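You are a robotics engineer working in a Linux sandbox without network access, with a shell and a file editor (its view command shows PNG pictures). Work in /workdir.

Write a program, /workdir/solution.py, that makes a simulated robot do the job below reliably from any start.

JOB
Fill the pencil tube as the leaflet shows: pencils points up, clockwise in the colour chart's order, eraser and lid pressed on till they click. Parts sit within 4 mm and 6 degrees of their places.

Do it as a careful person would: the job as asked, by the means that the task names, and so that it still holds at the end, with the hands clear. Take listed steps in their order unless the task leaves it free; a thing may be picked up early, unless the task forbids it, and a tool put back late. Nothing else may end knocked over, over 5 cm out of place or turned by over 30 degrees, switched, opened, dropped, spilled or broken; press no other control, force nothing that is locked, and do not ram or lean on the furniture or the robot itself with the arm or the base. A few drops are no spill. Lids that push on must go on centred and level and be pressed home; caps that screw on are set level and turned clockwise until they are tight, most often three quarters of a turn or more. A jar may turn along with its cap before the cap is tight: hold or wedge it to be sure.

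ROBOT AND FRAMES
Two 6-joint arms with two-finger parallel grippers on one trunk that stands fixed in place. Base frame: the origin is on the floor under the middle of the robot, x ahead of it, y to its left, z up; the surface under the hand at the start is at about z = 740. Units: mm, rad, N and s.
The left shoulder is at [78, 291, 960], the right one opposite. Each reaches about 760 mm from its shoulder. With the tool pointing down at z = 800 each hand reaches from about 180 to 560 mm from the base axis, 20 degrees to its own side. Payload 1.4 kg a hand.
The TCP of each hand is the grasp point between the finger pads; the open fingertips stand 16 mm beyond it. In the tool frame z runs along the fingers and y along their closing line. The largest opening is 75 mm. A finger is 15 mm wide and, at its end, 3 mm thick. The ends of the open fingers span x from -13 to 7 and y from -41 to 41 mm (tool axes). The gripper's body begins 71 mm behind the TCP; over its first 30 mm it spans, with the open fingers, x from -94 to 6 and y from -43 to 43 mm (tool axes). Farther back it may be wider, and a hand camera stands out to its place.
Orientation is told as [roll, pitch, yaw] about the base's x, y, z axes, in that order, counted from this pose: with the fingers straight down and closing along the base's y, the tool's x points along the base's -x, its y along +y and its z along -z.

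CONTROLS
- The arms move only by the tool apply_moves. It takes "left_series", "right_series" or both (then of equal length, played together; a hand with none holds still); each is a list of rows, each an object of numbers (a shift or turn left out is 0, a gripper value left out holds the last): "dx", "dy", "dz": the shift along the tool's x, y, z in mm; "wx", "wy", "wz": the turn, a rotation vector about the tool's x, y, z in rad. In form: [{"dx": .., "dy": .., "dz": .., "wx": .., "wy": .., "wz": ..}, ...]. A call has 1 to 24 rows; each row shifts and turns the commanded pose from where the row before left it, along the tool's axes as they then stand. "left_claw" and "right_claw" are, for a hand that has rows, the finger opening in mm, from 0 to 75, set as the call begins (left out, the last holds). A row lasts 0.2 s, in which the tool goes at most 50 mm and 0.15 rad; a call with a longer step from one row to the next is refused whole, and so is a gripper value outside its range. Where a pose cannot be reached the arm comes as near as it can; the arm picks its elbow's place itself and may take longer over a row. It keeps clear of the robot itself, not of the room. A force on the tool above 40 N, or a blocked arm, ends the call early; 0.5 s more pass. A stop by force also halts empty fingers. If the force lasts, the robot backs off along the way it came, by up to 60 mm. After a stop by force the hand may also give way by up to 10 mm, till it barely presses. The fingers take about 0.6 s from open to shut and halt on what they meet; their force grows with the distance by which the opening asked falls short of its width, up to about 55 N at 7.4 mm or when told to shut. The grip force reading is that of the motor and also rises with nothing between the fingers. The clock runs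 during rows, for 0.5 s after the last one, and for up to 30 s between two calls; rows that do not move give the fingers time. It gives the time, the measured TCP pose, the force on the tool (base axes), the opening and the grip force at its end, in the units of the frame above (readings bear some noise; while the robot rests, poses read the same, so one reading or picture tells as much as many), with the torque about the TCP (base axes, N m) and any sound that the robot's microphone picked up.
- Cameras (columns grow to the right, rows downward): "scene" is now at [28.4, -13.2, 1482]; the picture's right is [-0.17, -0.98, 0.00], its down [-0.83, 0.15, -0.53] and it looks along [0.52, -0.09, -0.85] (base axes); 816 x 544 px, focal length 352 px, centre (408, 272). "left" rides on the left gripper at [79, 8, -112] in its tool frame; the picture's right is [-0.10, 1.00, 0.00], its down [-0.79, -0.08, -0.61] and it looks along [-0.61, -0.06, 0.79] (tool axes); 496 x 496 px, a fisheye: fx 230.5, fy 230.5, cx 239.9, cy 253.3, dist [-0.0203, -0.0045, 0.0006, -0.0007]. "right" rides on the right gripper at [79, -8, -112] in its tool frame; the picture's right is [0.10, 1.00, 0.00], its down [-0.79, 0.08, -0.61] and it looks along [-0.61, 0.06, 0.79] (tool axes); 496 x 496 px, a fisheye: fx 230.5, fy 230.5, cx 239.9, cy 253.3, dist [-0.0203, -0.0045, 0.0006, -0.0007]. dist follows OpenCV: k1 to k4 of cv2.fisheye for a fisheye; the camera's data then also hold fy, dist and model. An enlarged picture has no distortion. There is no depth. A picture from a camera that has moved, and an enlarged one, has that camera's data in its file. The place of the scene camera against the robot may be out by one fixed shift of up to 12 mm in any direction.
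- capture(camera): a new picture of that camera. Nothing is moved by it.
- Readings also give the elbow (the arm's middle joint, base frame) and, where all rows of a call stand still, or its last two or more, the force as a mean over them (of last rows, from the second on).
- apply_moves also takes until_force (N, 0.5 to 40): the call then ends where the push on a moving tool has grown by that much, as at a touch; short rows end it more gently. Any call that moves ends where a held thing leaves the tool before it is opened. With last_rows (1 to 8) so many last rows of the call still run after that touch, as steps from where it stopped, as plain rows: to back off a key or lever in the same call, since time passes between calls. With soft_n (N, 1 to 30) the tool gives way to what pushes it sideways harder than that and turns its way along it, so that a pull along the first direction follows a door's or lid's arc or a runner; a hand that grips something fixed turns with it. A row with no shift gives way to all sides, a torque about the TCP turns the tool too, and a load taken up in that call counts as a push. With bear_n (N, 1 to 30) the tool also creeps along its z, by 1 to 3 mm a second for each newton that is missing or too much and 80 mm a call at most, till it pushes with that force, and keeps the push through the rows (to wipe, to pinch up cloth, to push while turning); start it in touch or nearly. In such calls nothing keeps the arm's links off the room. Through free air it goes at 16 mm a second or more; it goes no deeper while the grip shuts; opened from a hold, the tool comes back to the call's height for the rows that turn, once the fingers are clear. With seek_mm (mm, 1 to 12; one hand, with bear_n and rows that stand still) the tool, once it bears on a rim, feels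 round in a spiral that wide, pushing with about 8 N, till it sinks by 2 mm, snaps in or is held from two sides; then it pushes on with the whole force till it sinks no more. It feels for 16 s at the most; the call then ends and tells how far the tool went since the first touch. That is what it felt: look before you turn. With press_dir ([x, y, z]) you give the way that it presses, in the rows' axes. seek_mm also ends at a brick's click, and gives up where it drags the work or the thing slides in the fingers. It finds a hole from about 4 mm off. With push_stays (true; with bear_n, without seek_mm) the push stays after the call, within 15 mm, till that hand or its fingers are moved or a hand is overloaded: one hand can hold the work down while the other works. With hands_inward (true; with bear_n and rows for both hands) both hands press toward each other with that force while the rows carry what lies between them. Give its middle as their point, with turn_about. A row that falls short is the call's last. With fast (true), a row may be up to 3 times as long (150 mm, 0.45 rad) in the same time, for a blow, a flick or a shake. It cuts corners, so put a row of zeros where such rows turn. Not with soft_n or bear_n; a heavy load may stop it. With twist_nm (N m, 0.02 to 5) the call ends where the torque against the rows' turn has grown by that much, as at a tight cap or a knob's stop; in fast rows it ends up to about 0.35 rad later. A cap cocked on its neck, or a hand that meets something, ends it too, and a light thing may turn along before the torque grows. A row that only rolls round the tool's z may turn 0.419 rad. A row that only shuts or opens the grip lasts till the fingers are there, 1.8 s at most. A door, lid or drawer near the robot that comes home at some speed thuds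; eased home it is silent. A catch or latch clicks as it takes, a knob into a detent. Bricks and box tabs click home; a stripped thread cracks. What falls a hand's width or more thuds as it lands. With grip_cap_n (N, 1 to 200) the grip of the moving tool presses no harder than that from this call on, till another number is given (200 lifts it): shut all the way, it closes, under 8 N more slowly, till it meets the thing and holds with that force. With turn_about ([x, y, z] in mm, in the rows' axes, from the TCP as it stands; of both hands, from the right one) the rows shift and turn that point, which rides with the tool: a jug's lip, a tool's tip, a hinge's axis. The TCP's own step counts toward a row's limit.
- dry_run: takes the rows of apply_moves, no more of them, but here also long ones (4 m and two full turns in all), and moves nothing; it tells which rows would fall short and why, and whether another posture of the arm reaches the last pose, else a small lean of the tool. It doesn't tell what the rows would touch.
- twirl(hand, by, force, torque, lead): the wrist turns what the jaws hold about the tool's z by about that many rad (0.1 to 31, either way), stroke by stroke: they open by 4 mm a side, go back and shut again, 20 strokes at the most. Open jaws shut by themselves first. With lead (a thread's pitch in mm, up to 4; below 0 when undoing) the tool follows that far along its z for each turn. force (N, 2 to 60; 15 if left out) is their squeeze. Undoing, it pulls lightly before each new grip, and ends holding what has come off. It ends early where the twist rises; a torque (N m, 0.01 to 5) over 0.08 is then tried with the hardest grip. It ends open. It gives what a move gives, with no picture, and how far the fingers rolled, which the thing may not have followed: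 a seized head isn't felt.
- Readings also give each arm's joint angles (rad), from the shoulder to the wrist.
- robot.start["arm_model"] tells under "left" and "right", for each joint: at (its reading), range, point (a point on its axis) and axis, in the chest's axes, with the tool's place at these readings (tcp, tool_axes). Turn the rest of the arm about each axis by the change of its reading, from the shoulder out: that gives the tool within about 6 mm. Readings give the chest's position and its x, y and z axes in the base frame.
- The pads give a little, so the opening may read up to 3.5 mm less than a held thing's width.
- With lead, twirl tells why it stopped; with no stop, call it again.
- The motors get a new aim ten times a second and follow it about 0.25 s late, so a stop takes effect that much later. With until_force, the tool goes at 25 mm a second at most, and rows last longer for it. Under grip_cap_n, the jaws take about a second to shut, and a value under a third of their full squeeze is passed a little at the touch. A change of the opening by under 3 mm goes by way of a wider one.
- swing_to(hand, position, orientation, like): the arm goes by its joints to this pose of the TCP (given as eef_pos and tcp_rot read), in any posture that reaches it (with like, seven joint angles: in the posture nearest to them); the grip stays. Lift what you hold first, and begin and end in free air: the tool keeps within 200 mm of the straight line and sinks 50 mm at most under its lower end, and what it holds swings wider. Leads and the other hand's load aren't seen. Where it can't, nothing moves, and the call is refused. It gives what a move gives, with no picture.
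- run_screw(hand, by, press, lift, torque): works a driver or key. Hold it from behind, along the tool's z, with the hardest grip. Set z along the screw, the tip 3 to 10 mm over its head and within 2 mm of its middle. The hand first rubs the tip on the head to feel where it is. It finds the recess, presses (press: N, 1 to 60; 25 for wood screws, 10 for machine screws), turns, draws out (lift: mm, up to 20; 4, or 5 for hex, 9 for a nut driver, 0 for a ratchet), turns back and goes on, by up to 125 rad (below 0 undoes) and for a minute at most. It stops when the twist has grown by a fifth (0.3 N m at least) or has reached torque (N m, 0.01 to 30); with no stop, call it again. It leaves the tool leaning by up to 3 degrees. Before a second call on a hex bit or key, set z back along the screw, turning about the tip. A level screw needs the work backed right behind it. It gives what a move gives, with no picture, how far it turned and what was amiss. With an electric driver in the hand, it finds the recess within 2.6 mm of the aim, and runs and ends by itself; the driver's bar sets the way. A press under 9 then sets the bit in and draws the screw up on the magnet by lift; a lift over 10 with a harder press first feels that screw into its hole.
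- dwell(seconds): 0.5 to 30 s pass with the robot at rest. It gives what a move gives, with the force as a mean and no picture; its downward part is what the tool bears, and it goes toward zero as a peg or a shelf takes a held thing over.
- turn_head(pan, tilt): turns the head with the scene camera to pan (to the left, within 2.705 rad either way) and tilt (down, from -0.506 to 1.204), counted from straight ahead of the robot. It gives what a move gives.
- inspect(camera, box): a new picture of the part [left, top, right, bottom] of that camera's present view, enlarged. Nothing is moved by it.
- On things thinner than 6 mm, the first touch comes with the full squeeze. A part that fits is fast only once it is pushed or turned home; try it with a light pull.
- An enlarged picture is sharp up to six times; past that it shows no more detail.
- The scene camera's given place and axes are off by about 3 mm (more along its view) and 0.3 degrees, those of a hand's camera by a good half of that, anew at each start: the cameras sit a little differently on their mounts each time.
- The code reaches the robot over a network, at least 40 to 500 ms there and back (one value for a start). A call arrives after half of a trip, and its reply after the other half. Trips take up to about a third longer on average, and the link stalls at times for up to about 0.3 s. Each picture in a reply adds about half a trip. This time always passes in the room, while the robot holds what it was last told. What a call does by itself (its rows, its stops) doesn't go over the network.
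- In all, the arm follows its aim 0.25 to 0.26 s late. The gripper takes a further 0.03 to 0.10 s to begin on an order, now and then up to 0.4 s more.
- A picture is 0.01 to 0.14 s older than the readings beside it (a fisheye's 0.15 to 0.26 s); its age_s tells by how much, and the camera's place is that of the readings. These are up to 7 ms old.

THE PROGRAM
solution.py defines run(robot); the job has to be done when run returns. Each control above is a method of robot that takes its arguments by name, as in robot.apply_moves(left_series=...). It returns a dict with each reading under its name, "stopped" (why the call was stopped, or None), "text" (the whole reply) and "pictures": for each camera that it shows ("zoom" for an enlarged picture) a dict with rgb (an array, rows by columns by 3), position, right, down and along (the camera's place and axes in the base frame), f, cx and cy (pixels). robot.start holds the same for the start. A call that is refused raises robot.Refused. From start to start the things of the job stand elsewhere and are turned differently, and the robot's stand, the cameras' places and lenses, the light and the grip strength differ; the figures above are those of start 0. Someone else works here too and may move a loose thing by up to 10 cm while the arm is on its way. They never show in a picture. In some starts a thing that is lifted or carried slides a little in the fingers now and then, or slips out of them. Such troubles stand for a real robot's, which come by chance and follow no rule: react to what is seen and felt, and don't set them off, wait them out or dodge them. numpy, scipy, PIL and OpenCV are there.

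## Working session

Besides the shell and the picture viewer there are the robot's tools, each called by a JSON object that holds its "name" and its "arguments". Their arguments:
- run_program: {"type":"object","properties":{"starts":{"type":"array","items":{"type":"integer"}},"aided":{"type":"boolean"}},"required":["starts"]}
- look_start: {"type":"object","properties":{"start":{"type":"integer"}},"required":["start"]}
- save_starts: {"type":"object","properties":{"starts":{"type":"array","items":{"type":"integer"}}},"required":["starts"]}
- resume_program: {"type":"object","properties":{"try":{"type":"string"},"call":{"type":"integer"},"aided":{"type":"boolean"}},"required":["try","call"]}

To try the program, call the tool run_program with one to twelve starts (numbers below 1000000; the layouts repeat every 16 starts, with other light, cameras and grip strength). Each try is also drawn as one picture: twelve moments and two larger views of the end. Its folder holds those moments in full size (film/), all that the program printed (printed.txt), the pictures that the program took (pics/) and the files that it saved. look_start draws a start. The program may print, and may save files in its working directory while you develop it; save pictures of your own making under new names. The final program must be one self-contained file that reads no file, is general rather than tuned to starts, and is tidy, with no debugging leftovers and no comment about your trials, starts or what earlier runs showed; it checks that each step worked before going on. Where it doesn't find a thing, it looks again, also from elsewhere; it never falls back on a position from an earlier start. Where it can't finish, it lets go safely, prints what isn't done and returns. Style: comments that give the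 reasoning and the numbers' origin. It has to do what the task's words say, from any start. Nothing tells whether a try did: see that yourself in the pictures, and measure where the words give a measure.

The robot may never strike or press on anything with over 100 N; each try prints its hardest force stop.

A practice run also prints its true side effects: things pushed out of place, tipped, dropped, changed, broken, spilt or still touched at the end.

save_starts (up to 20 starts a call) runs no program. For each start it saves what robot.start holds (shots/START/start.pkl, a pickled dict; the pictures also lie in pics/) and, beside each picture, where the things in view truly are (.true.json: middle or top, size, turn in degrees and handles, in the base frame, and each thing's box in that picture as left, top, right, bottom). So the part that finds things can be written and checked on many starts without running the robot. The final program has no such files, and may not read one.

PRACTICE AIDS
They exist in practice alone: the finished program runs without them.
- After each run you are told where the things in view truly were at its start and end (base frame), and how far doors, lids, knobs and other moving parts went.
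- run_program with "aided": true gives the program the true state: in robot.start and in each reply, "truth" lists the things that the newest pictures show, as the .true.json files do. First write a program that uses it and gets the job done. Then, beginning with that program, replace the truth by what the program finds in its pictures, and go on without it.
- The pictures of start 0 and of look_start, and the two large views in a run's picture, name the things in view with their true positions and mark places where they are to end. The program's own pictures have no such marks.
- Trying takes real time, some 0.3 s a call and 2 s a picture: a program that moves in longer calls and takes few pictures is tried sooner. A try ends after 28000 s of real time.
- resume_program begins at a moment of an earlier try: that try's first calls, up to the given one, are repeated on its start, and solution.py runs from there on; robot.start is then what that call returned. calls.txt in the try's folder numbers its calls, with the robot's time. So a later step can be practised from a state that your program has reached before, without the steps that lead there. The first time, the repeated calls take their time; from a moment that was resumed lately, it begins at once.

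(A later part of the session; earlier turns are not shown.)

```bash
cd /workdir/dev; cat parts/2_shapes.py parts/3_picture.py
```

```text
# ------------------------------------------------------------------ the parts

Outline = namedtuple("Outline", "points tangents outward spins")
SMOOTH, LINE = 0, 1  # a profile's corner shows only against the background, or always


class Shape:
    """A part that is round about its z axis, with z = 0 at its foot.

    profiles: runs of (radius, height, SMOOTH or LINE), outward along the underside, then up
    shells:   (inner radius, outer radius, foot, top) of what is solid and cannot be seen through
    clear:    further shells, which can be seen through
    paints:   (colour, points that show this colour from any side)
    marks:    circles (middle, radius) off the axis, which tell how the part is turned
    """

    def __init__(self, profiles, shells, paints, clear=(), marks=(), loose_edge=0.03):
        self.profiles = [np.array(profile, float) for profile in profiles]
        self.shells = np.array(shells, float)
        self.paints = [(colour, np.array(points, float)) for colour, points in paints]
        self.marks, self.loose_edge = marks, loose_edge
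        self.solids = np.array([*shells, *clear], float)
        self.radius, self.height = self.solids[:, 1].max(), self.solids[:, 3].max()
        self.skin = np.vstack([circle(outer, z, int(outer / 2) + 3) for _, outer, foot, top in self.solids
                               for z in np.linspace(foot, top, int((top - foot) // 15) + 2)])

    def outline(self, eye):
        """Points on the lines that the part shows to an eye at this place, hidden or not."""
        rows = [row for profile in self.profiles for row in self.profile_lines(profile, eye)]
        for middle, radius in self.marks:
            rows += [(middle + radius * out, np.cross(Z, out), ZERO, middle) for out in circle(1, 0, 8)]
        return Outline(*np.array(rows).transpose(1, 0, 2))

    def profile_lines(self, profile, eye):
        toward, distance = unit(eye * [1, 1, 0]), np.hypot(*eye[:2])
        sideways = np.cross(Z, toward)
        corners = profile[:, :2]
        normals = unit(np.diff(corners, axis=0)[:, ::-1] * [1, -1])
        # A band of the surface faces the eye where slope * cos(angle from the eye's side) > least.
        slope = normals[:, 0] * distance
        least = normals[:, 0] * corners[:-1, 0] - normals[:, 1] * (eye[2] - corners[:-1, 1])
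        for k in np.flatnonzero(abs(least) < slope):  # bands that turn away: straight flanks
            cosine, run = least[k] / slope[k], corners[k + 1] - corners[k]
            length = np.linalg.norm(run)
            count = int(min(length / 1.5, 4 + length / 12))
            for side in (1, -1):
                out = toward * cosine + sideways * side * np.sqrt(1 - cosine ** 2)
                for r, z in corners[k] + run * (np.arange(count)[:, None] + 0.5) / max(count, 1):
                    yield (out * r + Z * z, unit(out * run[0] + Z * run[1]),
                           out * normals[k, 0] + Z * normals[k, 1], ZERO)
        for k, (r, z, kind) in enumerate(profile[1:-1]):  # corners: arcs, with more points on wide ones
            count = 2 * int(4 * np.sqrt(r))
            angles = 2 * np.pi * (np.arange(count) + 0.5) / count
            before, after = slope[k:k + 2, None] * np.cos(angles) > least[k:k + 2, None]
            brink, normal = before != after, unit(normals[k] + normals[k + 1])
            outs = np.outer(np.cos(angles), toward) + np.outer(np.sin(angles), sideways)
            rounds = np.outer(np.cos(angles), sideways) - np.outer(np.sin(angles), toward)
            for i in np.flatnonzero(brink | (before & (kind == LINE))):
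                yield outs[i] * r + Z * z, rounds[i], (outs[i] * normal[0] + Z * normal[1]) * brink[i], ZERO

    def hides(self, points, eye, margin):
        """Which points (own axes) lie behind the part, grown by margin, as seen from eye."""
        inner, outer, foot, top = (self.shells + margin * np.array([-1, 1, -1, 1])).T[:, :, None]
        ray = eye - points
        rise = np.where(abs(ray[:, 2]) < 1e-6, 1e-6, ray[:, 2])
        first, last = np.sort(np.clip([(foot - points[:, 2]) / rise, (top - points[:, 2]) / rise], 0, 1), axis=0)
        nearest = -(points[:, :2] * ray[:, :2]).sum(1) / ((ray[:, :2] ** 2).sum(1) + 1e-9)
        at_first, at_last, at_nearest = (np.linalg.norm(points[:, :2] + t[..., None] * ray[:, :2], axis=-1)
                                         for t in (first, last, np.clip(nearest, first, last)))
        return ((last > first) & (at_nearest < outer) & (np.maximum(at_first, at_last) > inner)).any(0)

    def distance(self, points):
        """The least distance of points (own axes) from the part, taken as solid."""
        _, outer, foot, top = self.solids.T[:, :, None]
        beside = np.hypot(points[:, 0], points[:, 1]) - outer
        beyond = np.maximum(foot - points[:, 2], points[:, 2] - top)
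        return np.hypot(np.maximum(beside, 0), np.maximum(beyond, 0)).min()


def on_axis(*heights):
    return [(0, 0, z) for z in heights]


# Colours as red, green and blue over those of the table's wood in the same camera, which
# takes out the light and the camera's cast. All sizes were measured in enlarged pictures.
COLOURS = {"red": (0.9, 0.31, 0.34), "orange": (1.1, 0.69, 0.31), "yellow": (1.12, 1.1, 0.27),
           "green": (0.31, 0.85, 0.51), "teal": (0.21, 0.9, 1.18), "blue": (0.27, 0.47, 1.35),
           "purple": (0.54, 0.39, 1.1), "pink": (1.1, 0.73, 1.24), "brown": (0.52, 0.4, 0.34),
           "black": (0.23, 0.27, 0.31), "stone": (0.64, 0.8, 1.05), "card": (0.98, 0.65, 0.26),
           "ivory": (0.97, 1.09, 1.3), "rubber": (0.59, 1.05, 1.02), "cedar": (1.05, 1.05, 1.03)}
# Clockwise from above, as the colour chart prints them and as steps 5 to 7 of the leaflet list them.
PENCILS = ("red", "orange", "yellow", "green", "teal", "blue", "purple", "pink", "brown", "black")
HOLES = circle(18.6, 79.8, 10)  # the holes' mouths in the insert, anticlockwise

SHAPES = {
    "holder": Shape([[(0, 0, SMOOTH), (57.5, 0, SMOOTH), (57.5, 26.1, SMOOTH), (56.3, 28.9, SMOOTH),
                      (53.5, 30, SMOOTH), (30.7, 30, LINE), (29.9, 27, SMOOTH), (29.9, 9.4, LINE),
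                      (0, 9.4, SMOOTH)]],
                    [(30.7, 57.5, 0, 27), (30.7, 55, 27, 30)], [("stone", circle(44, 30, 12))]),
    "tube": Shape([[(0, 0, SMOOTH), (28.6, 0, SMOOTH), (28.6, 62.6, LINE), (28.6, 65.6, LINE),
                    (28.6, 68, SMOOTH), (27.0, 68, SMOOTH), (27.0, 88, SMOOTH), (25.6, 88, LINE),
                    (25.6, 2, SMOOTH)]],
                  [(25.6, 28.6, 0, 68), (25.6, 27.0, 68, 88), (0, 25.6, 0, 2)],
                  [("card", circle(26.6, 80, 12))]),
    "insert": Shape([[(0, 0, SMOOTH), (24.8, 0, SMOOTH), (24.8, 79.8, LINE), (6.05, 79.8, SMOOTH),
                      (6.05, 104, SMOOTH), (2.6, 104, SMOOTH), (2.6, 111, SMOOTH), (1.6, 112, SMOOTH),
                      (0, 112, SMOOTH)]],
                    [(0, 24.8, 0, 79.8), (0, 6.05, 79.8, 104), (0, 2.6, 104, 112)],
                    [("ivory", on_axis(10, 20, 30, 40, 85, 92, 99))],
                    marks=[(hole, 5.55) for hole in HOLES]),
    "eraser": Shape([[(0, 0, SMOOTH), (7.7, 0, SMOOTH), (8.5, 0.8, SMOOTH), (8.5, 21.5, SMOOTH),
                      (7.8, 23.3, SMOOTH), (6.0, 24, SMOOTH), (0, 24, SMOOTH)]],
                    [(0, 8.5, 0, 22), (0, 7, 22, 24)], [("rubber", on_axis(2, 7, 12, 17, 22))]),
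    "lid": Shape([[(27.3, 0.4, SMOOTH), (29.2, 0.4, SMOOTH), (29.2, 5.3, LINE), (29.2, 6, SMOOTH)],
                  [(29.3, 113, SMOOTH), (29.3, 114, LINE), (29.3, 122, SMOOTH), (25.4, 122, LINE),
                   (25.4, 120, SMOOTH)]],
                 [(27.3, 29.2, 0.4, 5.3), (25.4, 29.3, 114, 122)], [("card", circle(27.3, 120, 12))],
                 clear=[(27.3, 29.3, 5.3, 114)]),
}
# A pencil is six-sided, 7 mm over the flats and 8 over the corners, so its flanks are loose.
SHAPES.update({
    name: Shape([[(0, 0, SMOOTH), (2.8, 0, SMOOTH), (3.7, 0.9, SMOOTH), (3.7, 156.8, LINE),
                  (0.4, 175, SMOOTH), (0, 175, SMOOTH)]],
                [(0, 3.8, 0, 157), (0, 0.5, 157, 175)],
                [(name, on_axis(*np.linspace(4, 152, 12))), ("cedar", on_axis(162, 166))],
                loose_edge=0.25) for name in PENCILS})


# ------------------------------------------------------------------ pictures

DIRECTIONS = 8  # edge directions that are told apart in the coarse search


def colour_features(tint):
    """Hue and brightness of colours, scaled so that shading moves them by about 1."""
    total = tint.sum(-1, keepdims=True) + 0.05
    return np.concatenate([tint / total / 0.07, np.log(total) / 0.6], axis=-1)


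class Picture:
    """One picture, with its lens and the maps that the outline search reads."""

    def __init__(self, camera, data, wood=None):
        self.camera = camera
        self.pose = from_axes(data["position"], data["right"], data["down"], data["along"])
        self.pose = from_twist(twist_of(self.pose))  # the axes come rounded: square them up
        self.focal, self.centre = data["f"], np.array([data["cx"], data["cy"]])
        self.fisheye = data["dist"] if data.get("model") == "fisheye" else None
        self.rgb = data["rgb"].astype(np.float32)
        self.size = np.array(self.rgb.shape[1::-1])
        self.wood = self.wood_colour() if wood is None else wood
        self.likenesses = {}

    def project(self, points):
        """Pixels of points given in the camera's axes."""
        across, depth = points[..., :2], np.maximum(points[..., 2:], 1)
        if self.fisheye is None:
            return across * (self.focal / depth) + self.centre
        radius = np.linalg.norm(across, axis=-1, keepdims=True) + 1e-9
        angle = np.arctan2(radius, depth)
        bent = angle * np.polyval([*self.fisheye[::-1], 1], angle ** 2)
        return across * (self.focal * bent / radius) + self.centre

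    def shows(self, points, border=4):
        """Which points (camera's axes) fall into the picture; a fisheye ends 61 degrees out."""
        pixels = self.project(points)
        inside = ((pixels > border) & (pixels < self.size - 1 - border)).all(-1)
        return inside & (unit(points)[..., 2] > np.cos(np.radians(61)))

    def sample(self, pixels):
        return cv2.remap(self.rgb, pixels.astype(np.float32), None, cv2.INTER_LINEAR,
                         borderMode=cv2.BORDER_REPLICATE)

    def wood_colour(self):
        """The usual colour among the warm, moderately saturated spots of the table in view."""
        spots = carry(inverse(self.pose), table_grid(10))
        colours = self.sample(self.project(spots[self.shows(spots)])[None])[0] + 1
        steps = -np.diff(np.log(colours), axis=1)
        return np.median(colours[((steps > 0.1) & (steps < 0.65)).all(1)], axis=0)

    @cached_property
    def features(self):
        return colour_features(cv2.GaussianBlur(self.rgb, (0, 0), 0.6) / self.wood)

    def likeness(self, colour):
        """Map of how like this colour the pixels are, 0 to 255."""
        if colour not in self.likenesses:
            gap = self.features - colour_features(np.float32(COLOURS[colour]))
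            self.likenesses[colour] = (255 * np.exp(-0.5 * np.einsum("ijk,ijk->ij", gap, gap))).astype(np.uint8)
        return self.likenesses[colour]

    @cached_property
    def edge_maps(self):
        """For each direction, a map of how clearly an edge runs that way, 0 to 255."""
        smooth = cv2.GaussianBlur(self.rgb, (0, 0), 0.8)
        dx, dy = (cv2.Sobel(smooth, -1, *order, scale=1 / 8) for order in ((1, 0), (0, 1)))
        xx, yy, xy = (np.einsum("ijk,ijk->ij", a, b) for a, b in ((dx, dx), (dy, dy), (dx, dy)))
        scale = 1 / (xx + yy + self.faint ** 2)
        plus, cross = (xx - yy) * scale, 2 * xy * scale  # the gradient's doubled angle
        doubled = 2 * np.pi * np.arange(DIRECTIONS) / DIRECTIONS
        return [cv2.addWeighted(plus, 400 * np.cos(a), cross, 400 * np.sin(a), -145, dtype=cv2.CV_8U)
                for a in doubled]

    @property
    def faint(self):
        """The gradient (levels per pixel) that the wood's grain and the noise reach."""
        return 0.018 * self.wood.mean()

    def edges_near(self, pixels, normals, reach):
        """For each pixel the offset along its normal to the likeliest edge, and its clearness."""
        offsets = np.arange(-np.ceil(reach) - 2, np.ceil(reach) + 2.1, 0.5)
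        line = pixels[:, None] + offsets[:, None] * normals[:, None]
        tangents = (normals[:, ::-1] * [1, -1])[:, None]
        strip = np.mean([self.sample(line + k * tangents) for k in (-1.5, 0, 1.5)], axis=0)
        slope = 2 * np.linalg.norm(gaussian_filter1d(strip, 1.4, axis=1, order=1), axis=2)
        before, here, after = slope[:, :-2], slope[:, 1:-1], slope[:, 2:]
        peak = (here >= before) & (here > after) & (abs(offsets[1:-1]) <= reach)
        best = np.argmax(peak * here * np.exp(-(offsets[1:-1] / reach) ** 2), axis=1)
        peak, before, here, after = (a[np.arange(len(best)), best] for a in (peak, before, here, after))
        between_samples = 0.25 * (before - after) / np.minimum(before - 2 * here + after, -1e-6)
        return ((offsets[1:-1][best] + between_samples) * peak,
                peak * here ** 2 / (here ** 2 + self.faint ** 2))


def table_grid(step):
    """Spots on the table wherever an arm could work, out to 780 mm from a shoulder."""
    x, y = np.meshgrid(np.arange(230, 800, step), np.arange(-720, 560, step))
    spots = np.column_stack([x.ravel(), y.ravel(), np.full(x.size, TABLE)])
    return spots[np.hypot(spots[:, 0] - 60, abs(spots[:, 1]) - 300) < 780]


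def point_motions(outline):
    """How each outline point moves with a twist of its part; turning a round part moves none."""
    motions = np.zeros((len(outline.points), 3, 6))
    motions[:, :, :3] = np.eye(3)
    for k, (axis, arms) in enumerate(zip((X, Y, Z), (outline.points, outline.points, outline.spins))):
        motions[:, :, 3 + k] = np.cross(axis, arms)
    return motions


def in_picture(picture, pose, outline):
    """Pixels and unit normals of an outline, and the normal shifts per twist and per swelling."""
    points = carry(pose, outline.points)
    pixels = picture.project(points)
    per_mm = np.stack([picture.project(points + 0.1 * axis) - pixels for axis in pose[:3, :3].T], axis=-1) / 0.1
    normals = unit(np.einsum("nij,nj->ni", per_mm, outline.tangents))[:, ::-1] * [1, -1]
    across = np.einsum("ni,nij->nj", normals, per_mm)
    swelling = np.sign((across * outline.outward).sum(1)) * np.linalg.norm(across, axis=1)
    return pixels, normals, np.einsum("nj,njk->nk", across, point_motions(outline)), swelling


class Template:
    """A part's outline and paint at one pose, to be scored at many poses near it."""

    def __init__(self, picture, pose, outline, paints):
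        _, normals, self.shifts, _ = in_picture(picture, pose, outline)
        direction = np.round(np.arctan2(normals[:, 1], normals[:, 0]) * DIRECTIONS / np.pi) % DIRECTIONS
        self.picture = picture
        self.maps = picture.edge_maps + [picture.likeness(colour) for colour, _ in paints]
        self.layers = np.concatenate([direction] + [np.full(len(spots), DIRECTIONS + k)
                                                    for k, (_, spots) in enumerate(paints)]).astype(int)
        points = np.vstack([outline.points] + [spots for _, spots in paints])
        painted = self.layers >= DIRECTIONS
        self.weights = np.where(painted, 0.3 / max(painted.sum(), 1), 0.7 / len(normals)) / 255
        spins = np.vstack([outline.spins, np.zeros((painted.sum(), 3))])
        self.points = carry(pose, points)
        self.motions = pose[:3, :3] @ point_motions(Outline(points, None, None, spins))

    def scores(self, twists, leeway):
        """0 to 1 for each twist, letting every point miss by up to leeway pixels."""
        moved = self.points + (twists @ self.motions.reshape(-1, 6).T).reshape(len(twists), -1, 3)
        pixels = np.clip(self.picture.project(moved) + 0.5, 0, self.picture.size - 1).astype(int)
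        x, y = pixels[..., 0], pixels[..., 1]
        left, top = max(x.min() - leeway, 0), max(y.min() - leeway, 0)
        window = np.s_[top:y.max() + leeway + 1, left:x.max() + leeway + 1]
        brush = np.ones((2 * leeway + 1,) * 2, np.uint8)
        maps = np.array([cv2.dilate(layer[window], brush) for layer in self.maps])
        return maps[self.layers, y - top, x - left] @ self.weights

    def search(self, covariance, count=1500):
        """The best twist within a covariance: a swarm of trials, drawn ever closer together."""
        random = np.random.default_rng(0)
        root = np.linalg.cholesky(covariance)
        modes = root @ np.linalg.svd(self.shifts @ root, full_matrices=False)[2].T
        sweep = np.percentile(abs(self.shifts @ modes), 95, axis=0) + 1e-9  # pixels per sigma
        leeway = 1
        while np.prod(np.maximum(2.5 * sweep / leeway, 1)) > count:
            leeway = int(leeway * 1.3) + 1
        count = int(np.clip(20 * np.prod(np.maximum(2.5 * sweep / leeway, 1)), 200, count))
        trials = 1.4 * random.standard_normal((count, len(sweep)))
        while True:
            merit = self.scores(trials @ modes.T, leeway) - 0.004 * (trials ** 2).sum(1)
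            best = trials[np.argsort(-merit)[:count // 12]]
            if leeway == 0:
                return modes @ best[0]
            scatter = np.minimum(0.6 * leeway / sweep, 0.5) * random.standard_normal((11, *best.shape))
            trials, leeway = np.vstack([best, *(best + scatter)]), leeway // 2
```

```bash
cd /workdir/dev; cat parts/4_world.py
```

```text
# ------------------------------------------------------------------ the estimate

def spread(shift, turn):
    """Standard deviations of a twist, each half given as one number or as three."""
    return np.concatenate([np.broadcast_to(shift, 3), np.broadcast_to(turn, 3)]).astype(float)


# What is left of an arm's error beyond its base and joint offsets, and over how much
# joint travel (rad) that rest changes; fitted to hand pictures of parts at known places.
PLAY, PLAY_TRAVEL = spread(1.5, 0.005), 0.6
# No single picture is trusted beyond this, for the errors of the shapes and of the edges.
FIT_FLOOR = spread(0.12, 0.002)

TRAY_RIM = 10.0  # the trays are not tracked, so everything keeps above their rims

Fit = namedtuple("Fit", "name camera quality count twist covariance prior gain start")


class World:
    """Kalman filter over a tree of frames: arms, tools, cameras and parts.

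    Each frame is its parent's pose times a nominal offset times a small unknown twist.
    A tool's nominal offset comes from the joint readings plus unknown joint offsets.
    """

    def __init__(self, arms, pictures):
        self.arms = arms
        names = ["scene", *SHAPES] + [side + piece for side in arms
                                      for piece in ("", " base", " joints", " tool")]
        self.slot = {name: slice(6 * k, 6 * k + 6) for k, name in enumerate(names)}
        self.state = np.zeros(6 * len(names))
        self.covariance = np.zeros((len(self.state),) * 2)
        self.parent, self.offset = {}, {}
        # Camera errors are the task's figures; the arms' were fitted to hand pictures.
        self.attach("scene", None, pictures["scene"].pose, spread(6, 0.006))
        for side, arm in arms.items():
            self.attach(side + " base", None, arm.shoulder, spread(4, 0.018))
            self.attach(side + " joints", None, np.eye(4), spread(0.022, 0.022))
            self.attach(side + " tool", side + " base", np.eye(4), PLAY)
            self.attach(side, side + " tool", pictures[side].pose, spread(1.7, 0.003))
            self.offset[side] = inverse(arm.shoulder @ chain(arm.q)[-1]) @ pictures[side].pose

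    @property
    def parts(self):
        return [name for name in SHAPES if name in self.parent]

    def pose(self, name):
        if name is None:
            return np.eye(4)
        if name.endswith(" tool"):
            return self.links(self.arms[name[:-5]])[-1]
        return self.pose(self.parent[name]) @ self.offset[name] @ from_twist(self.state[self.slot[name]])

    def relative(self, name, other):
        return inverse(self.pose(other)) @ self.pose(name)

    def links(self, arm, q=None):
        """True poses of an arm's links and tool at its present or at other joint readings."""
        base = self.pose(arm.side + " base")
        angles = (arm.q if q is None else q) + self.state[self.slot[arm.side + " joints"]]
        poses = [base @ link for link in chain(angles)]
        poses[-1] = poses[-1] @ from_twist(self.state[self.slot[arm.side + " tool"]])
        return poses

    def joints(self, arm, pose):
        """The joint readings at which the tool truly has this pose, or None."""
        play = from_twist(self.state[self.slot[arm.side + " tool"]])
        q = joints_for(inverse(self.pose(arm.side + " base")) @ pose @ inverse(play))
        return None if q is None else q - self.state[self.slot[arm.side + " joints"]]

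    def joint_motions(self, arm, about=ZERO):
        """The twist about a point that each joint gives the tool, as columns."""
        links = np.array(self.links(arm)[:6])
        axes = np.einsum("kij,kj->ki", links[:, :3, :3], AXES)
        return np.hstack([np.cross(axes, about - links[:, :3, 3]), axes]).T

    def sensitivity(self, name):
        """How a frame moves, as a twist about the base's origin, with each unknown."""
        if name is None:
            return np.zeros((6, len(self.state)))
        matrix = self.sensitivity(self.parent[name])
        matrix[:, self.slot[name]] = adjoint(self.pose(name))
        if name.endswith(" tool"):
            matrix[:, self.slot[name[:-5] + " joints"]] = self.joint_motions(self.arms[name[:-5]])
        return matrix

    def doubt(self, name, other):
        """Covariance of a frame's pose against another's, in its own axes, and its sensitivity."""
        matrix = adjoint(inverse(self.pose(name))) @ (self.sensitivity(name) - self.sensitivity(other))
        return matrix @ self.covariance @ matrix.T, matrix

    def attach(self, name, parent, pose, deviations, about=None):
        """Start a frame afresh at a pose, riding on parent."""
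        slot = self.slot[name]
        self.parent[name], self.offset[name] = parent, inverse(self.pose(parent)) @ pose
        self.state[slot] = self.covariance[slot] = self.covariance[:, slot] = 0
        self.loosen(name, deviations, about)

    def loosen(self, name, deviations, about=None):
        """Allow for an unseen motion, told in the frame's own axes or in those of about."""
        root = np.diag(deviations)
        if about is not None:
            root = adjoint(inverse(self.pose(name)) @ about) @ root
        self.covariance[self.slot[name], self.slot[name]] += root @ root.T

    def forget(self, name):
        self.parent.pop(name, None)

    def travelled(self, arm, step):
        """An arm has moved: what was known of its play fades."""
        kept, slot = np.exp(-np.linalg.norm(step) / PLAY_TRAVEL), self.slot[arm.side + " tool"]
        self.state[slot] *= kept
        self.covariance[slot] *= kept
        self.covariance[:, slot] *= kept
        self.loosen(arm.side + " tool", PLAY * np.sqrt(1 - kept ** 2))
        # The first joint has 0.003 rad of backlash each way, which its reading does not show.
        self.loosen(arm.side + " joints", np.eye(6)[0] * min(abs(step[0]), 0.002))

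    # -- what is in the way

    def pieces(self, arm, q=None, opening=None):
        """Poses and hulls of an arm's pieces."""
        links = self.links(arm, q)
        half = (arm.width if opening is None else opening) / 2
        return ([(links[k], hull) for k, hull in PIECES]
                + [(links[-1] @ frame(Y * side * half), hull) for side, hull in FINGERS.items()])

    def obstacles(self, arm, ignore=()):
        """Points on the parts and on the other arm, which an arm has to keep away from."""
        points = [carry(self.pose(name), SHAPES[name].skin) for name in self.parts
                  if name != arm.holds and name not in ignore]
        for other in self.arms.values():
            if other is not arm:
                points += [carry(pose, hull.skin) for pose, hull in self.pieces(other)]
        return np.vstack(points)

    def clearance(self, arm, q, obstacles, opening=None, fingertips=True):
        """The least distance of an arm and its load from the obstacles and from the table."""
        pieces = self.pieces(arm, q, opening)[2:]
        faces = np.vstack([hull.faces @ inverse(pose) for pose, hull in pieces])
        gaps = (obstacles @ faces[:, :3].T + faces[:, 3]).reshape(len(obstacles), len(pieces), -1).max(-1)
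        low = [carry(pose, hull.skin)[:, 2].min() for pose, hull in pieces[:None if fingertips else -2]]
        gap = min(gaps.min(), min(low) - TABLE - TRAY_RIM)
        if arm.holds:
            shape = SHAPES[arm.holds]
            pose = self.links(arm, q)[-1] @ self.relative(arm.holds, arm.side + " tool")
            gap = min(gap, shape.distance(carry(inverse(pose), obstacles)),
                      carry(pose, shape.skin)[:, 2].min() - TABLE - TRAY_RIM)
        return gap

    def blinds(self, camera):
        """A test for points that the robot or another part hides from a camera."""
        eye, faces = self.pose(camera)[:3, 3], []
        for arm in self.arms.values():
            margin = 1.5 if arm.side == camera else 4  # a hand's own fingers are known best
            faces += [hull.faces @ inverse(pose) - [0, 0, 0, margin] for pose, hull in self.pieces(arm)]
        faces = np.array([f for f in faces if (f @ [*eye, 1]).max() > 0])  # not the camera's own case
        at_eye = faces @ [*eye, 1]
        parts = {name: inverse(self.pose(name)) for name in self.parts}

        def hidden(points, own):
            at_point = np.einsum("hfk,nk->nhf", faces[..., :3], points) + faces[..., 3]
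            crossing = at_point / (at_point - at_eye + 1e-9)
            enters = np.where(at_point > 0, np.where(at_eye > 0, 2, crossing), 0).max(-1)
            leaves = np.where(at_eye > 0, np.where(at_point > 0, -1, crossing), 1).min(-1)
            mask = (enters < leaves).any(-1)
            for name, back in parts.items():
                if name != own:
                    mask |= SHAPES[name].hides(carry(back, points), carry(back, eye), 0.8)
            return mask
        return hidden

    # -- measuring

    def visible(self, picture, name, pose, hidden):
        """The outline and the paint of a part at a pose (camera's axes) that a picture can show."""
        shape, eye, camera = SHAPES[name], inverse(pose)[:3, 3], self.pose(picture.camera)

        def seen(points):
            return picture.shows(carry(pose, points)) & ~hidden(carry(camera @ pose, points), name)

        outline = shape.outline(eye)
        keep = seen(outline.points) & ~shape.hides(outline.points, eye, -0.5)
        paints = [(colour, spots[seen(spots)]) for colour, spots in shape.paints]
        return Outline(*(a[keep] for a in outline)), paints

    def fit(self, picture, name):
        """Fit a part's outline to a picture without changing the estimate; None if out of sight."""
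        start = self.relative(name, picture.camera)
        prior, matrix = self.doubt(name, picture.camera)
        prior += np.diag(FIT_FLOOR ** 2)
        hidden = self.blinds(picture.camera)
        outline, paints = self.visible(picture, name, start, hidden)
        if len(outline.points) < 10:
            return None
        twist = Template(picture, start, outline, paints).search(prior)
        # The seventh unknown is a swelling of the whole outline, by blur or by a pencil's roll.
        unknown, stiffness = np.append(twist, 0), np.zeros((7, 7))
        stiffness[:6, :6] = np.linalg.inv(prior)
        for reach in (3.0, 2.0):
            pose = start @ from_twist(unknown[:6])
            outline, paints = self.visible(picture, name, pose, hidden)
            if len(outline.points) < 10:
                return None
            pixels, normals, shifts, swelling = in_picture(picture, pose, outline)
            per_mm = np.linalg.norm(shifts[:, :3], axis=1).mean()
            loose = SHAPES[name].loose_edge
            stiffness[6, 6] = 1 / (loose ** 2 + (0.1 / per_mm) ** 2)
            slopes = np.column_stack([shifts, swelling])
            swollen = pixels + normals * (swelling * unknown[6])[:, None]
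            offsets, clearness = picture.edges_near(swollen, normals, reach + (0.1 + loose) * per_mm)
            wanted, tolerance = offsets + slopes @ unknown, 0.6 + 0.08 * per_mm
            for widening in (3, 2, 1.4, 1, 1):
                misses = (wanted - slopes @ unknown) / (tolerance * widening)
                weights = clearness / (1 + misses ** 2) ** 2
                normal = stiffness + slopes.T * weights @ slopes / tolerance ** 2
                unknown = np.linalg.solve(normal, slopes.T * weights @ wanted / tolerance ** 2)
        quality = np.mean(clearness * (abs(wanted - slopes @ unknown) < 1.3 * tolerance))
        colour, spots = paints[0]
        if len(spots):  # a part of the wrong colour counts half at best
            x, y = picture.project(carry(pose, spots)).round().astype(int).T
            quality *= np.interp(np.mean(picture.likeness(colour)[y, x]) / 255, (0, 0.25), (0.5, 1))
        gain = self.covariance @ matrix.T @ stiffness[:6, :6]
        return Fit(name, picture.camera, quality, len(pixels), unknown[:6],
                   np.linalg.inv(normal)[:6, :6], prior, gain, start)

    def accept(self, fit):
        """Take a fit into the estimate. A second step makes up for the curvature of large turns."""
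        matrix = self.doubt(fit.name, fit.camera)[1]
        goal = fit.start @ from_twist(matrix @ fit.gain @ fit.twist)
        self.state += fit.gain @ fit.twist
        self.state += fit.gain @ twist_of(inverse(self.relative(fit.name, fit.camera)) @ goal)
        self.covariance -= fit.gain @ (fit.prior - fit.covariance) @ fit.gain.T
        self.covariance = (self.covariance + self.covariance.T) / 2
```

```bash
cd /workdir/dev; cat parts/5_rig.py
```

```text
# ------------------------------------------------------------------ moving and looking

# The share of an outline found on edges: true fits give 0.6 to 0.95, false ones less.
GOOD_FIT, SURE_FIT = 0.5, 0.6
# By how much a joint that is moved misses its goal (rad); the first one has backlash too.
STEER_SCATTER = np.array([0.0030, 0.0012, 0.0016, 0.0012, 0.0012, 0.0012])
JOINT_SETS = np.array(list(itertools.product((0, 1), repeat=6)))


def allowance(within, turn=0.12):
    """The miss that may be left: sideways, in height, in lean and in turn about the upright."""
    return np.array([within, within, max(within, 2), *[min(0.012 + 0.008 * within, turn)] * 2, turn])


class Rig:
    """The robot's controls, kept in step with the estimate."""

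    def __init__(self, robot):
        self.robot = robot
        self.arms = {side: Arm(side, robot.start) for side in ("left", "right")}
        self.views = {name: Picture(name, data) for name, data in robot.start["pictures"].items()}
        self.world = World(self.arms, self.views)
        self.mounts = {side: [] for side in self.arms}  # how cameras' and tools' readings differ
        self.clicks = 0

    def tool(self, arm):
        return self.world.pose(arm.side + " tool")

    def note(self, reply):
        """Take in the readings of a reply."""
        self.clicks += "click" in reply["text"]
        for arm in self.arms.values():
            before = arm.q
            arm.read(reply)
            self.world.travelled(arm, arm.q - before)

    def play(self, arm, aims, still=1, **options):
        """Take an arm's aim through joint angles, a row each. False if it was cut short."""
        rows = arm.rows_through(aims) + [{}] * still
        arm.aim = aims[-1] if len(aims) else arm.aim
        for first in range(0, len(rows), 24):
            reply = self.robot.apply_moves(**{arm.side + "_series": rows[first:first + 24]}, **options)
            self.note(reply)
            if reply["stopped"] or any("out of reach" in key for key in reply):
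                arm.aim = arm.q.copy()  # the robot then commands the pose that it has got to
                return False
        return True

    def drive(self, arm, waypoints, stride, moved=np.ones(6), extra=np.zeros(6), **options):
        """Move the joints through waypoints, each aim leading its joint by friction and lag."""
        path, here = [], arm.q
        for waypoint in waypoints:
            path += between(here, waypoint, stride)
            here = waypoint
        steps = np.diff([arm.q, *path, path[-1]], axis=0)
        way = np.where(abs(steps[-2]) > 1e-6, np.sign(steps[-2]), 0) * moved
        # A joint that is to stay gets its aim eased toward the middle of its friction.
        middle = (arm.slack[1] - arm.slack[-1]) / 2
        rest = middle + 0.6 * np.clip(arm.aim - arm.q - middle - extra, -FRICTION, FRICTION)
        leads = np.where(way != 0, arm.ahead(steps[:-1]), rest) + extra + WRIST_LEAD * steps[1:]
        aims = []
        for aim in np.clip(path + leads, LOWER + 0.005, UPPER - 0.005):
            aims += between(aims[-1] if aims else arm.aim, aim, 49, 0.149)
        arm.last_way = np.where(way != 0, way, arm.last_way)
        return self.play(arm, aims, **options)

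    def travel(self, arm, goal, **options):
        """Go to joint angles through free air, drawing the hand up and back where that is needed."""
        obstacles = self.world.obstacles(arm)
        ends = [self.world.clearance(arm, q, obstacles) for q in (arm.q, goal)]
        best, best_gap = None, -np.inf
        for lifts in sorted(itertools.product((0, 0.15, 0.35, 0.6), repeat=2), key=sum):
            # Leaning the upper arm back lifts the hand; the wrist takes back most of the tilt.
            vias = [np.clip(q + lift * np.array([0, -1, 0, 0.6, 0, 0]), LOWER + 0.05, UPPER - 0.05)
                    for q, lift in zip((arm.q, goal), lifts) if lift]
            route = [arm.q, *vias, goal]
            path = [q for a, b in zip(route, route[1:]) for q in between(a, b, 30)]
            # 35 mm cover the lag and the cut corners; next to the ends their own gap must do.
            wanted = [min(35, ends[0] + 4 * k, ends[1] + 4 * (len(path) - 1 - k)) for k in range(len(path))]
            gap = min(self.world.clearance(arm, q, obstacles) - want for q, want in zip(path, wanted))
            if gap > best_gap:
                best, best_gap = route[1:], gap
            if gap > -1:
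                break
        if best_gap < -25 or not self.drive(arm, best, 42, still=3, **options):
            raise Setback(f"the {arm.side} arm found no free way")

    def park(self, arm, swing=0.9):
        """Fold an arm away to its own side, where it hides nothing."""
        goal = np.array([swing * arm.outward, -0.35, 1.95, 0.8, 0, 0])
        if abs(goal - arm.q).max() > 0.15:
            self.travel(arm, goal)

    def miss(self, arm, goal, point, q=None):
        """What a point of the tool and the tool's turn lack of a goal pose, in the base's axes."""
        tool = self.world.links(arm, q)[-1]
        return np.concatenate([carry(goal, point) - carry(tool, point), twist_of(goal @ inverse(tool))[3:]])

    def steer(self, arm, goal, point, allowed, stride, push=None):
        """One step toward a goal pose, weighing the miss at a point of the tool by what is allowed.

        Every joint that moves adds its own scatter, so the step uses just the set of joints that
        promises the least miss. In touch with something, push (N) leans the aims downward as well.
        """
        motions = self.world.joint_motions(arm, carry(self.tool(arm), point))
        scaled, miss = motions / allowed[:, None], self.miss(arm, goal, point) / allowed
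        solvers = np.linalg.pinv(scaled * JOINT_SETS[:, None, :])
        steps = solvers @ miss
        scatter = STEER_SCATTER * np.where(steps * arm.last_way > 0, 1, 1.5) * JOINT_SETS
        cost = ((miss - steps @ scaled.T) ** 2).sum(1) + (scatter ** 2 * (scaled ** 2).sum(0)).sum(1)
        choice = 1 + np.argmin(cost[1:])
        step = steps[choice]
        step = step + solvers[choice] @ (self.miss(arm, goal, point, arm.q + step) / allowed)
        step = (step - np.clip(0.15 * step, -0.002, 0.002)) * JOINT_SETS[choice]  # short needs no turning back
        if room_left(arm.q + step) < 0:
            raise Setback(f"the {arm.side} arm is at the end of its reach")
        extra = -(push or 0) * motions[2] / 1000 / STIFFNESS
        if not self.drive(arm, [arm.q + step], stride, JOINT_SETS[choice], extra, still=int(abs(step).max() > 0.004)):
            raise Setback(f"the {arm.side} hand was stopped")
        if push is None:
            arm.learn(step)

    def glide(self, arm, goal, point, within, turn=0.12, stride=14, leg=45):
        """Steer along a straight line, leg by leg, until the point is within so many mm."""
        allowed, tries = allowance(within, turn), 6
        while tries > 0:
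            miss = self.miss(arm, goal, point)
            if max(np.linalg.norm((miss / allowed)[:2]), abs(miss / allowed)[2:].max()) < 1:
                return
            share = 1 / np.ceil(np.linalg.norm(miss[:3]) / leg + 1e-9)
            tries -= 1 if share == 1 else 0.2
            self.steer(arm, shifted(goal, (share - 1) * miss[:3]), point, allowed, stride)
        if np.linalg.norm(self.miss(arm, goal, point)[:3]) > 2 * within + 3:
            raise Setback(f"the {arm.side} hand was held up")

    def claw(self, arm, opening, squeeze=200):
        """Set the fingers and give them time; told to shut, they hold with squeeze newtons."""
        arm.opening = opening
        self.play(arm, [], still=5 if opening == 0 else 2, grip_cap_n=squeeze, **{arm.side + "_claw": opening})

    def picture(self, camera, points, margin):
        """A new picture, enlarged so that it holds these points even if they are margin mm off."""
        return self.enlarged(camera, self.box(self.views[camera], carry(inverse(self.world.pose(camera)), points), margin))

    def enlarged(self, camera, box):
        """A new picture of a box of the view, or of the whole view if there is no box."""
        if box is None:
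            data = self.robot.capture(camera=camera)["pictures"][camera]
        else:
            data = self.robot.inspect(camera=camera, box=[int(v) for v in box])["pictures"]["zoom"]
        picture = Picture(camera, data, self.views[camera].wood)
        if camera == "scene":
            self.world.offset[camera] = picture.pose
        else:  # the picture's pose is a newer reading of the arm than the last reply
            arm, mounts = self.arms[camera], self.mounts[camera]
            seat = inverse(arm.shoulder) @ picture.pose
            mounts.append(twist_of(inverse(chain(arm.q)[-1] @ self.world.offset[camera]) @ seat))
            arm.q = joints_for(seat @ inverse(self.world.offset[camera] @ from_twist(np.median(mounts, axis=0))))
        return picture

    @staticmethod
    def box(view, points, margin):
        """The part of a view to enlarge for points (camera's axes) that may be margin mm off."""
        points = points[view.shows(points)]
        if not len(points):
            return None
        pixels = view.project(points)
        pad = 3 + margin * view.focal / np.linalg.norm(points, axis=1).min()
        low, high = pixels.min(0) - pad, pixels.max(0) + pad
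        least = view.size / 6 if view.fisheye is None else 50  # past six times nothing is gained
        half = np.minimum(np.maximum(high - low, least), view.size) / 2
        middle = np.clip((low + high) / 2, half, view.size - half)
        # A fisheye's box is enlarged only if its corners lie within 63 degrees (247 pixels).
        for _ in range(12):
            if view.fisheye is None or np.linalg.norm(abs(middle - view.centre) + half) < 247:
                return [*(middle - half), *(middle + half)]
            middle, half = middle - unit(middle - view.centre), half - half / half.max()
        return None

    def look(self, camera, names, focus=None):
        """Measure parts in one picture. Per part: True if seen, False if not there, None if hidden."""
        world = self.world
        if focus is None:
            focus = np.vstack([carry(world.pose(name), SHAPES[name].skin) for name in names])
        margin = 2.5 * np.sqrt(np.diag(world.doubt(names[0], camera)[0])[:3].max())
        picture, seen = self.picture(camera, focus, margin), {}
        for name in names:
            world.loosen(name, FIT_FLOOR / 2)  # the same view again is no fresh evidence
            fit = world.fit(picture, name)
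            seen[name] = fit and bool(fit.quality > GOOD_FIT)
            if seen[name]:
                world.accept(fit)
        return seen
```

```bash
cd /workdir/dev; cat parts/6_find.py
```

```text
# ------------------------------------------------------------------ finding parts

RACK = 761.4  # height of a pencil's axis in the tray's racks


def standing_places(world, picture, name):
    """The best-scoring upright place of a part in each cell of the table that a picture shows."""
    back, hidden = inverse(world.pose(picture.camera)), world.blinds(picture.camera)
    cell = 80
    for middle in table_grid(cell):
        pose = back @ frame(middle + 3 * Z)  # halfway between the table and the tray's floor
        if not picture.shows(pose[:3, 3], -40):
            continue
        step = max(2.5 * np.linalg.norm(pose[:3, 3]) / picture.focal, 2.0)  # 2.5 pixels
        steps = np.arange(-cell / 2, cell / 2 + step, step)
        twists = np.zeros((len(steps) ** 2, 6))
        twists[:, :2] = list(itertools.product(steps, steps))
        shape, eye = SHAPES[name], inverse(pose)[:3, 3]
        outline = shape.outline(eye)
        keep = ~shape.hides(outline.points, eye, -0.5) & ~outline.spins.any(1)
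        scores = Template(picture, pose, Outline(*(a[keep] for a in outline)), shape.paints).scores(twists, 1)
        place = middle + 3 * Z + twists[scores.argmax(), :3]
        if not hidden(place[None] + Z * shape.height / 2, name)[0]:
            yield scores.max(), place


def lying_places(world, picture, name, height):
    """Where a picture shows a bar of a pencil's colour and length: score, middle and direction."""
    back, likeness = inverse(world.pose(picture.camera)), picture.likeness(name)

    def like(points):
        x, y = np.moveaxis(np.clip(picture.project(carry(back, points)) + 0.5, 0, picture.size - 1), -1, 0)
        return likeness[y.astype(int), x.astype(int)] / 255

    spots = table_grid(3) + Z * (height - TABLE)
    spots = spots[picture.shows(carry(back, spots))]
    # Only thin things count: the colour must fade 8 mm off on two opposite sides.
    sides = np.array([like(spots + off) for off in circle(8, 0, 8)])
    thin = like(spots) - np.maximum(sides[:4], sides[4:]).min(0)
    spots = spots[np.argsort(-thin)[:300]]
    ways = circle(1, 0, 180)[:90]
    runs = np.linspace(-74, 74, 12)[:, None] * ways[:, None]
    bars, aside = spots[:, None, None] + runs, 9 * np.cross(Z, ways)[:, None]
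    scores = (like(bars) - np.maximum(like(bars + aside), like(bars - aside))).mean(-1)
    for k in np.argsort(-scores.max(1))[:40]:
        yield scores[k].max(), spots[k], ways[scores[k].argmax()]


def apart(places, distance, count):
    """The best few of scored places, no two of them near each other."""
    chosen = []
    for entry in sorted(places, key=lambda entry: -entry[0]):
        if all(np.linalg.norm(entry[1] - other[1]) > distance for other in chosen):
            chosen.append(entry)
    return chosen[:count]


class Finder:
    """Searches the whole table for parts whose place is not known."""

    def __init__(self, rig):
        self.rig, self.world = rig, rig.world

    def survey(self):
        """The reachable table from the scene camera, in overlapping tiles enlarged three times."""
        view = self.rig.views["scene"]
        spots = carry(inverse(self.world.pose("scene")), np.vstack([table_grid(20) + Z * z for z in (0, 120)]))
        pixels = view.project(spots[view.shows(spots)])
        tile, low = view.size / 2.5, pixels.min(0)
        high = np.maximum(pixels.max(0) - tile, low)
        counts = np.ceil((high - low) / (tile - 90)).astype(int) + 1  # 90 pixels hold a pencil
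        corners = itertools.product(*map(np.linspace, low, high, counts))
        return [self.rig.enlarged("scene", [*corner, *(corner + tile)]) for corner in corners]

    def find(self, name, pictures, height=RACK):
        """Try the likeliest places in enlarged pictures until the part's outline fits at one."""
        world = self.world
        world.forget(name)
        if name in PENCILS:
            places = [(*entry, picture.camera) for picture in pictures
                      for entry in lying_places(world, picture, name, height)]
            trials = [([along(middle - 78 * way * sign, way * sign, np.cross(Z, way * sign)) for sign in (1, -1)],
                       spread((0.5, 4, 8), (0.03, 0.004, 0.02)), camera)
                      for _, middle, way, camera in apart(places, 15, 3)]
        else:
            places = [(*entry, picture.camera) for picture in pictures
                      for entry in standing_places(world, picture, name)]
            turns = np.radians((0, 12, 24)) if name == "insert" else [0]
            trials = [([frame(place, Z * turn) for turn in turns], spread((5, 5, 3), (0.003, 0.003, 0.1)), camera)
                      for _, place, camera in apart(places, 20, 4)]
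        return any(self.confirm(name, *trial) for trial in trials)

    def confirm(self, name, poses, deviations, camera):
        """Keep the one of these poses that fits an enlarged picture best, if it fits well."""
        world = self.world
        picture, fits = self.rig.picture(camera, carry(poses[0], SHAPES[name].skin), 20), []
        for pose in poses:
            world.attach(name, None, pose, deviations)
            fits.append(world.fit(picture, name))
        qualities = [fit.quality if fit else 0 for fit in fits]
        best = int(np.argmax(qualities))
        if qualities[best] < SURE_FIT:
            world.forget(name)
            return False
        world.attach(name, None, poses[best], deviations)
        world.accept(fits[best])
        return True
```

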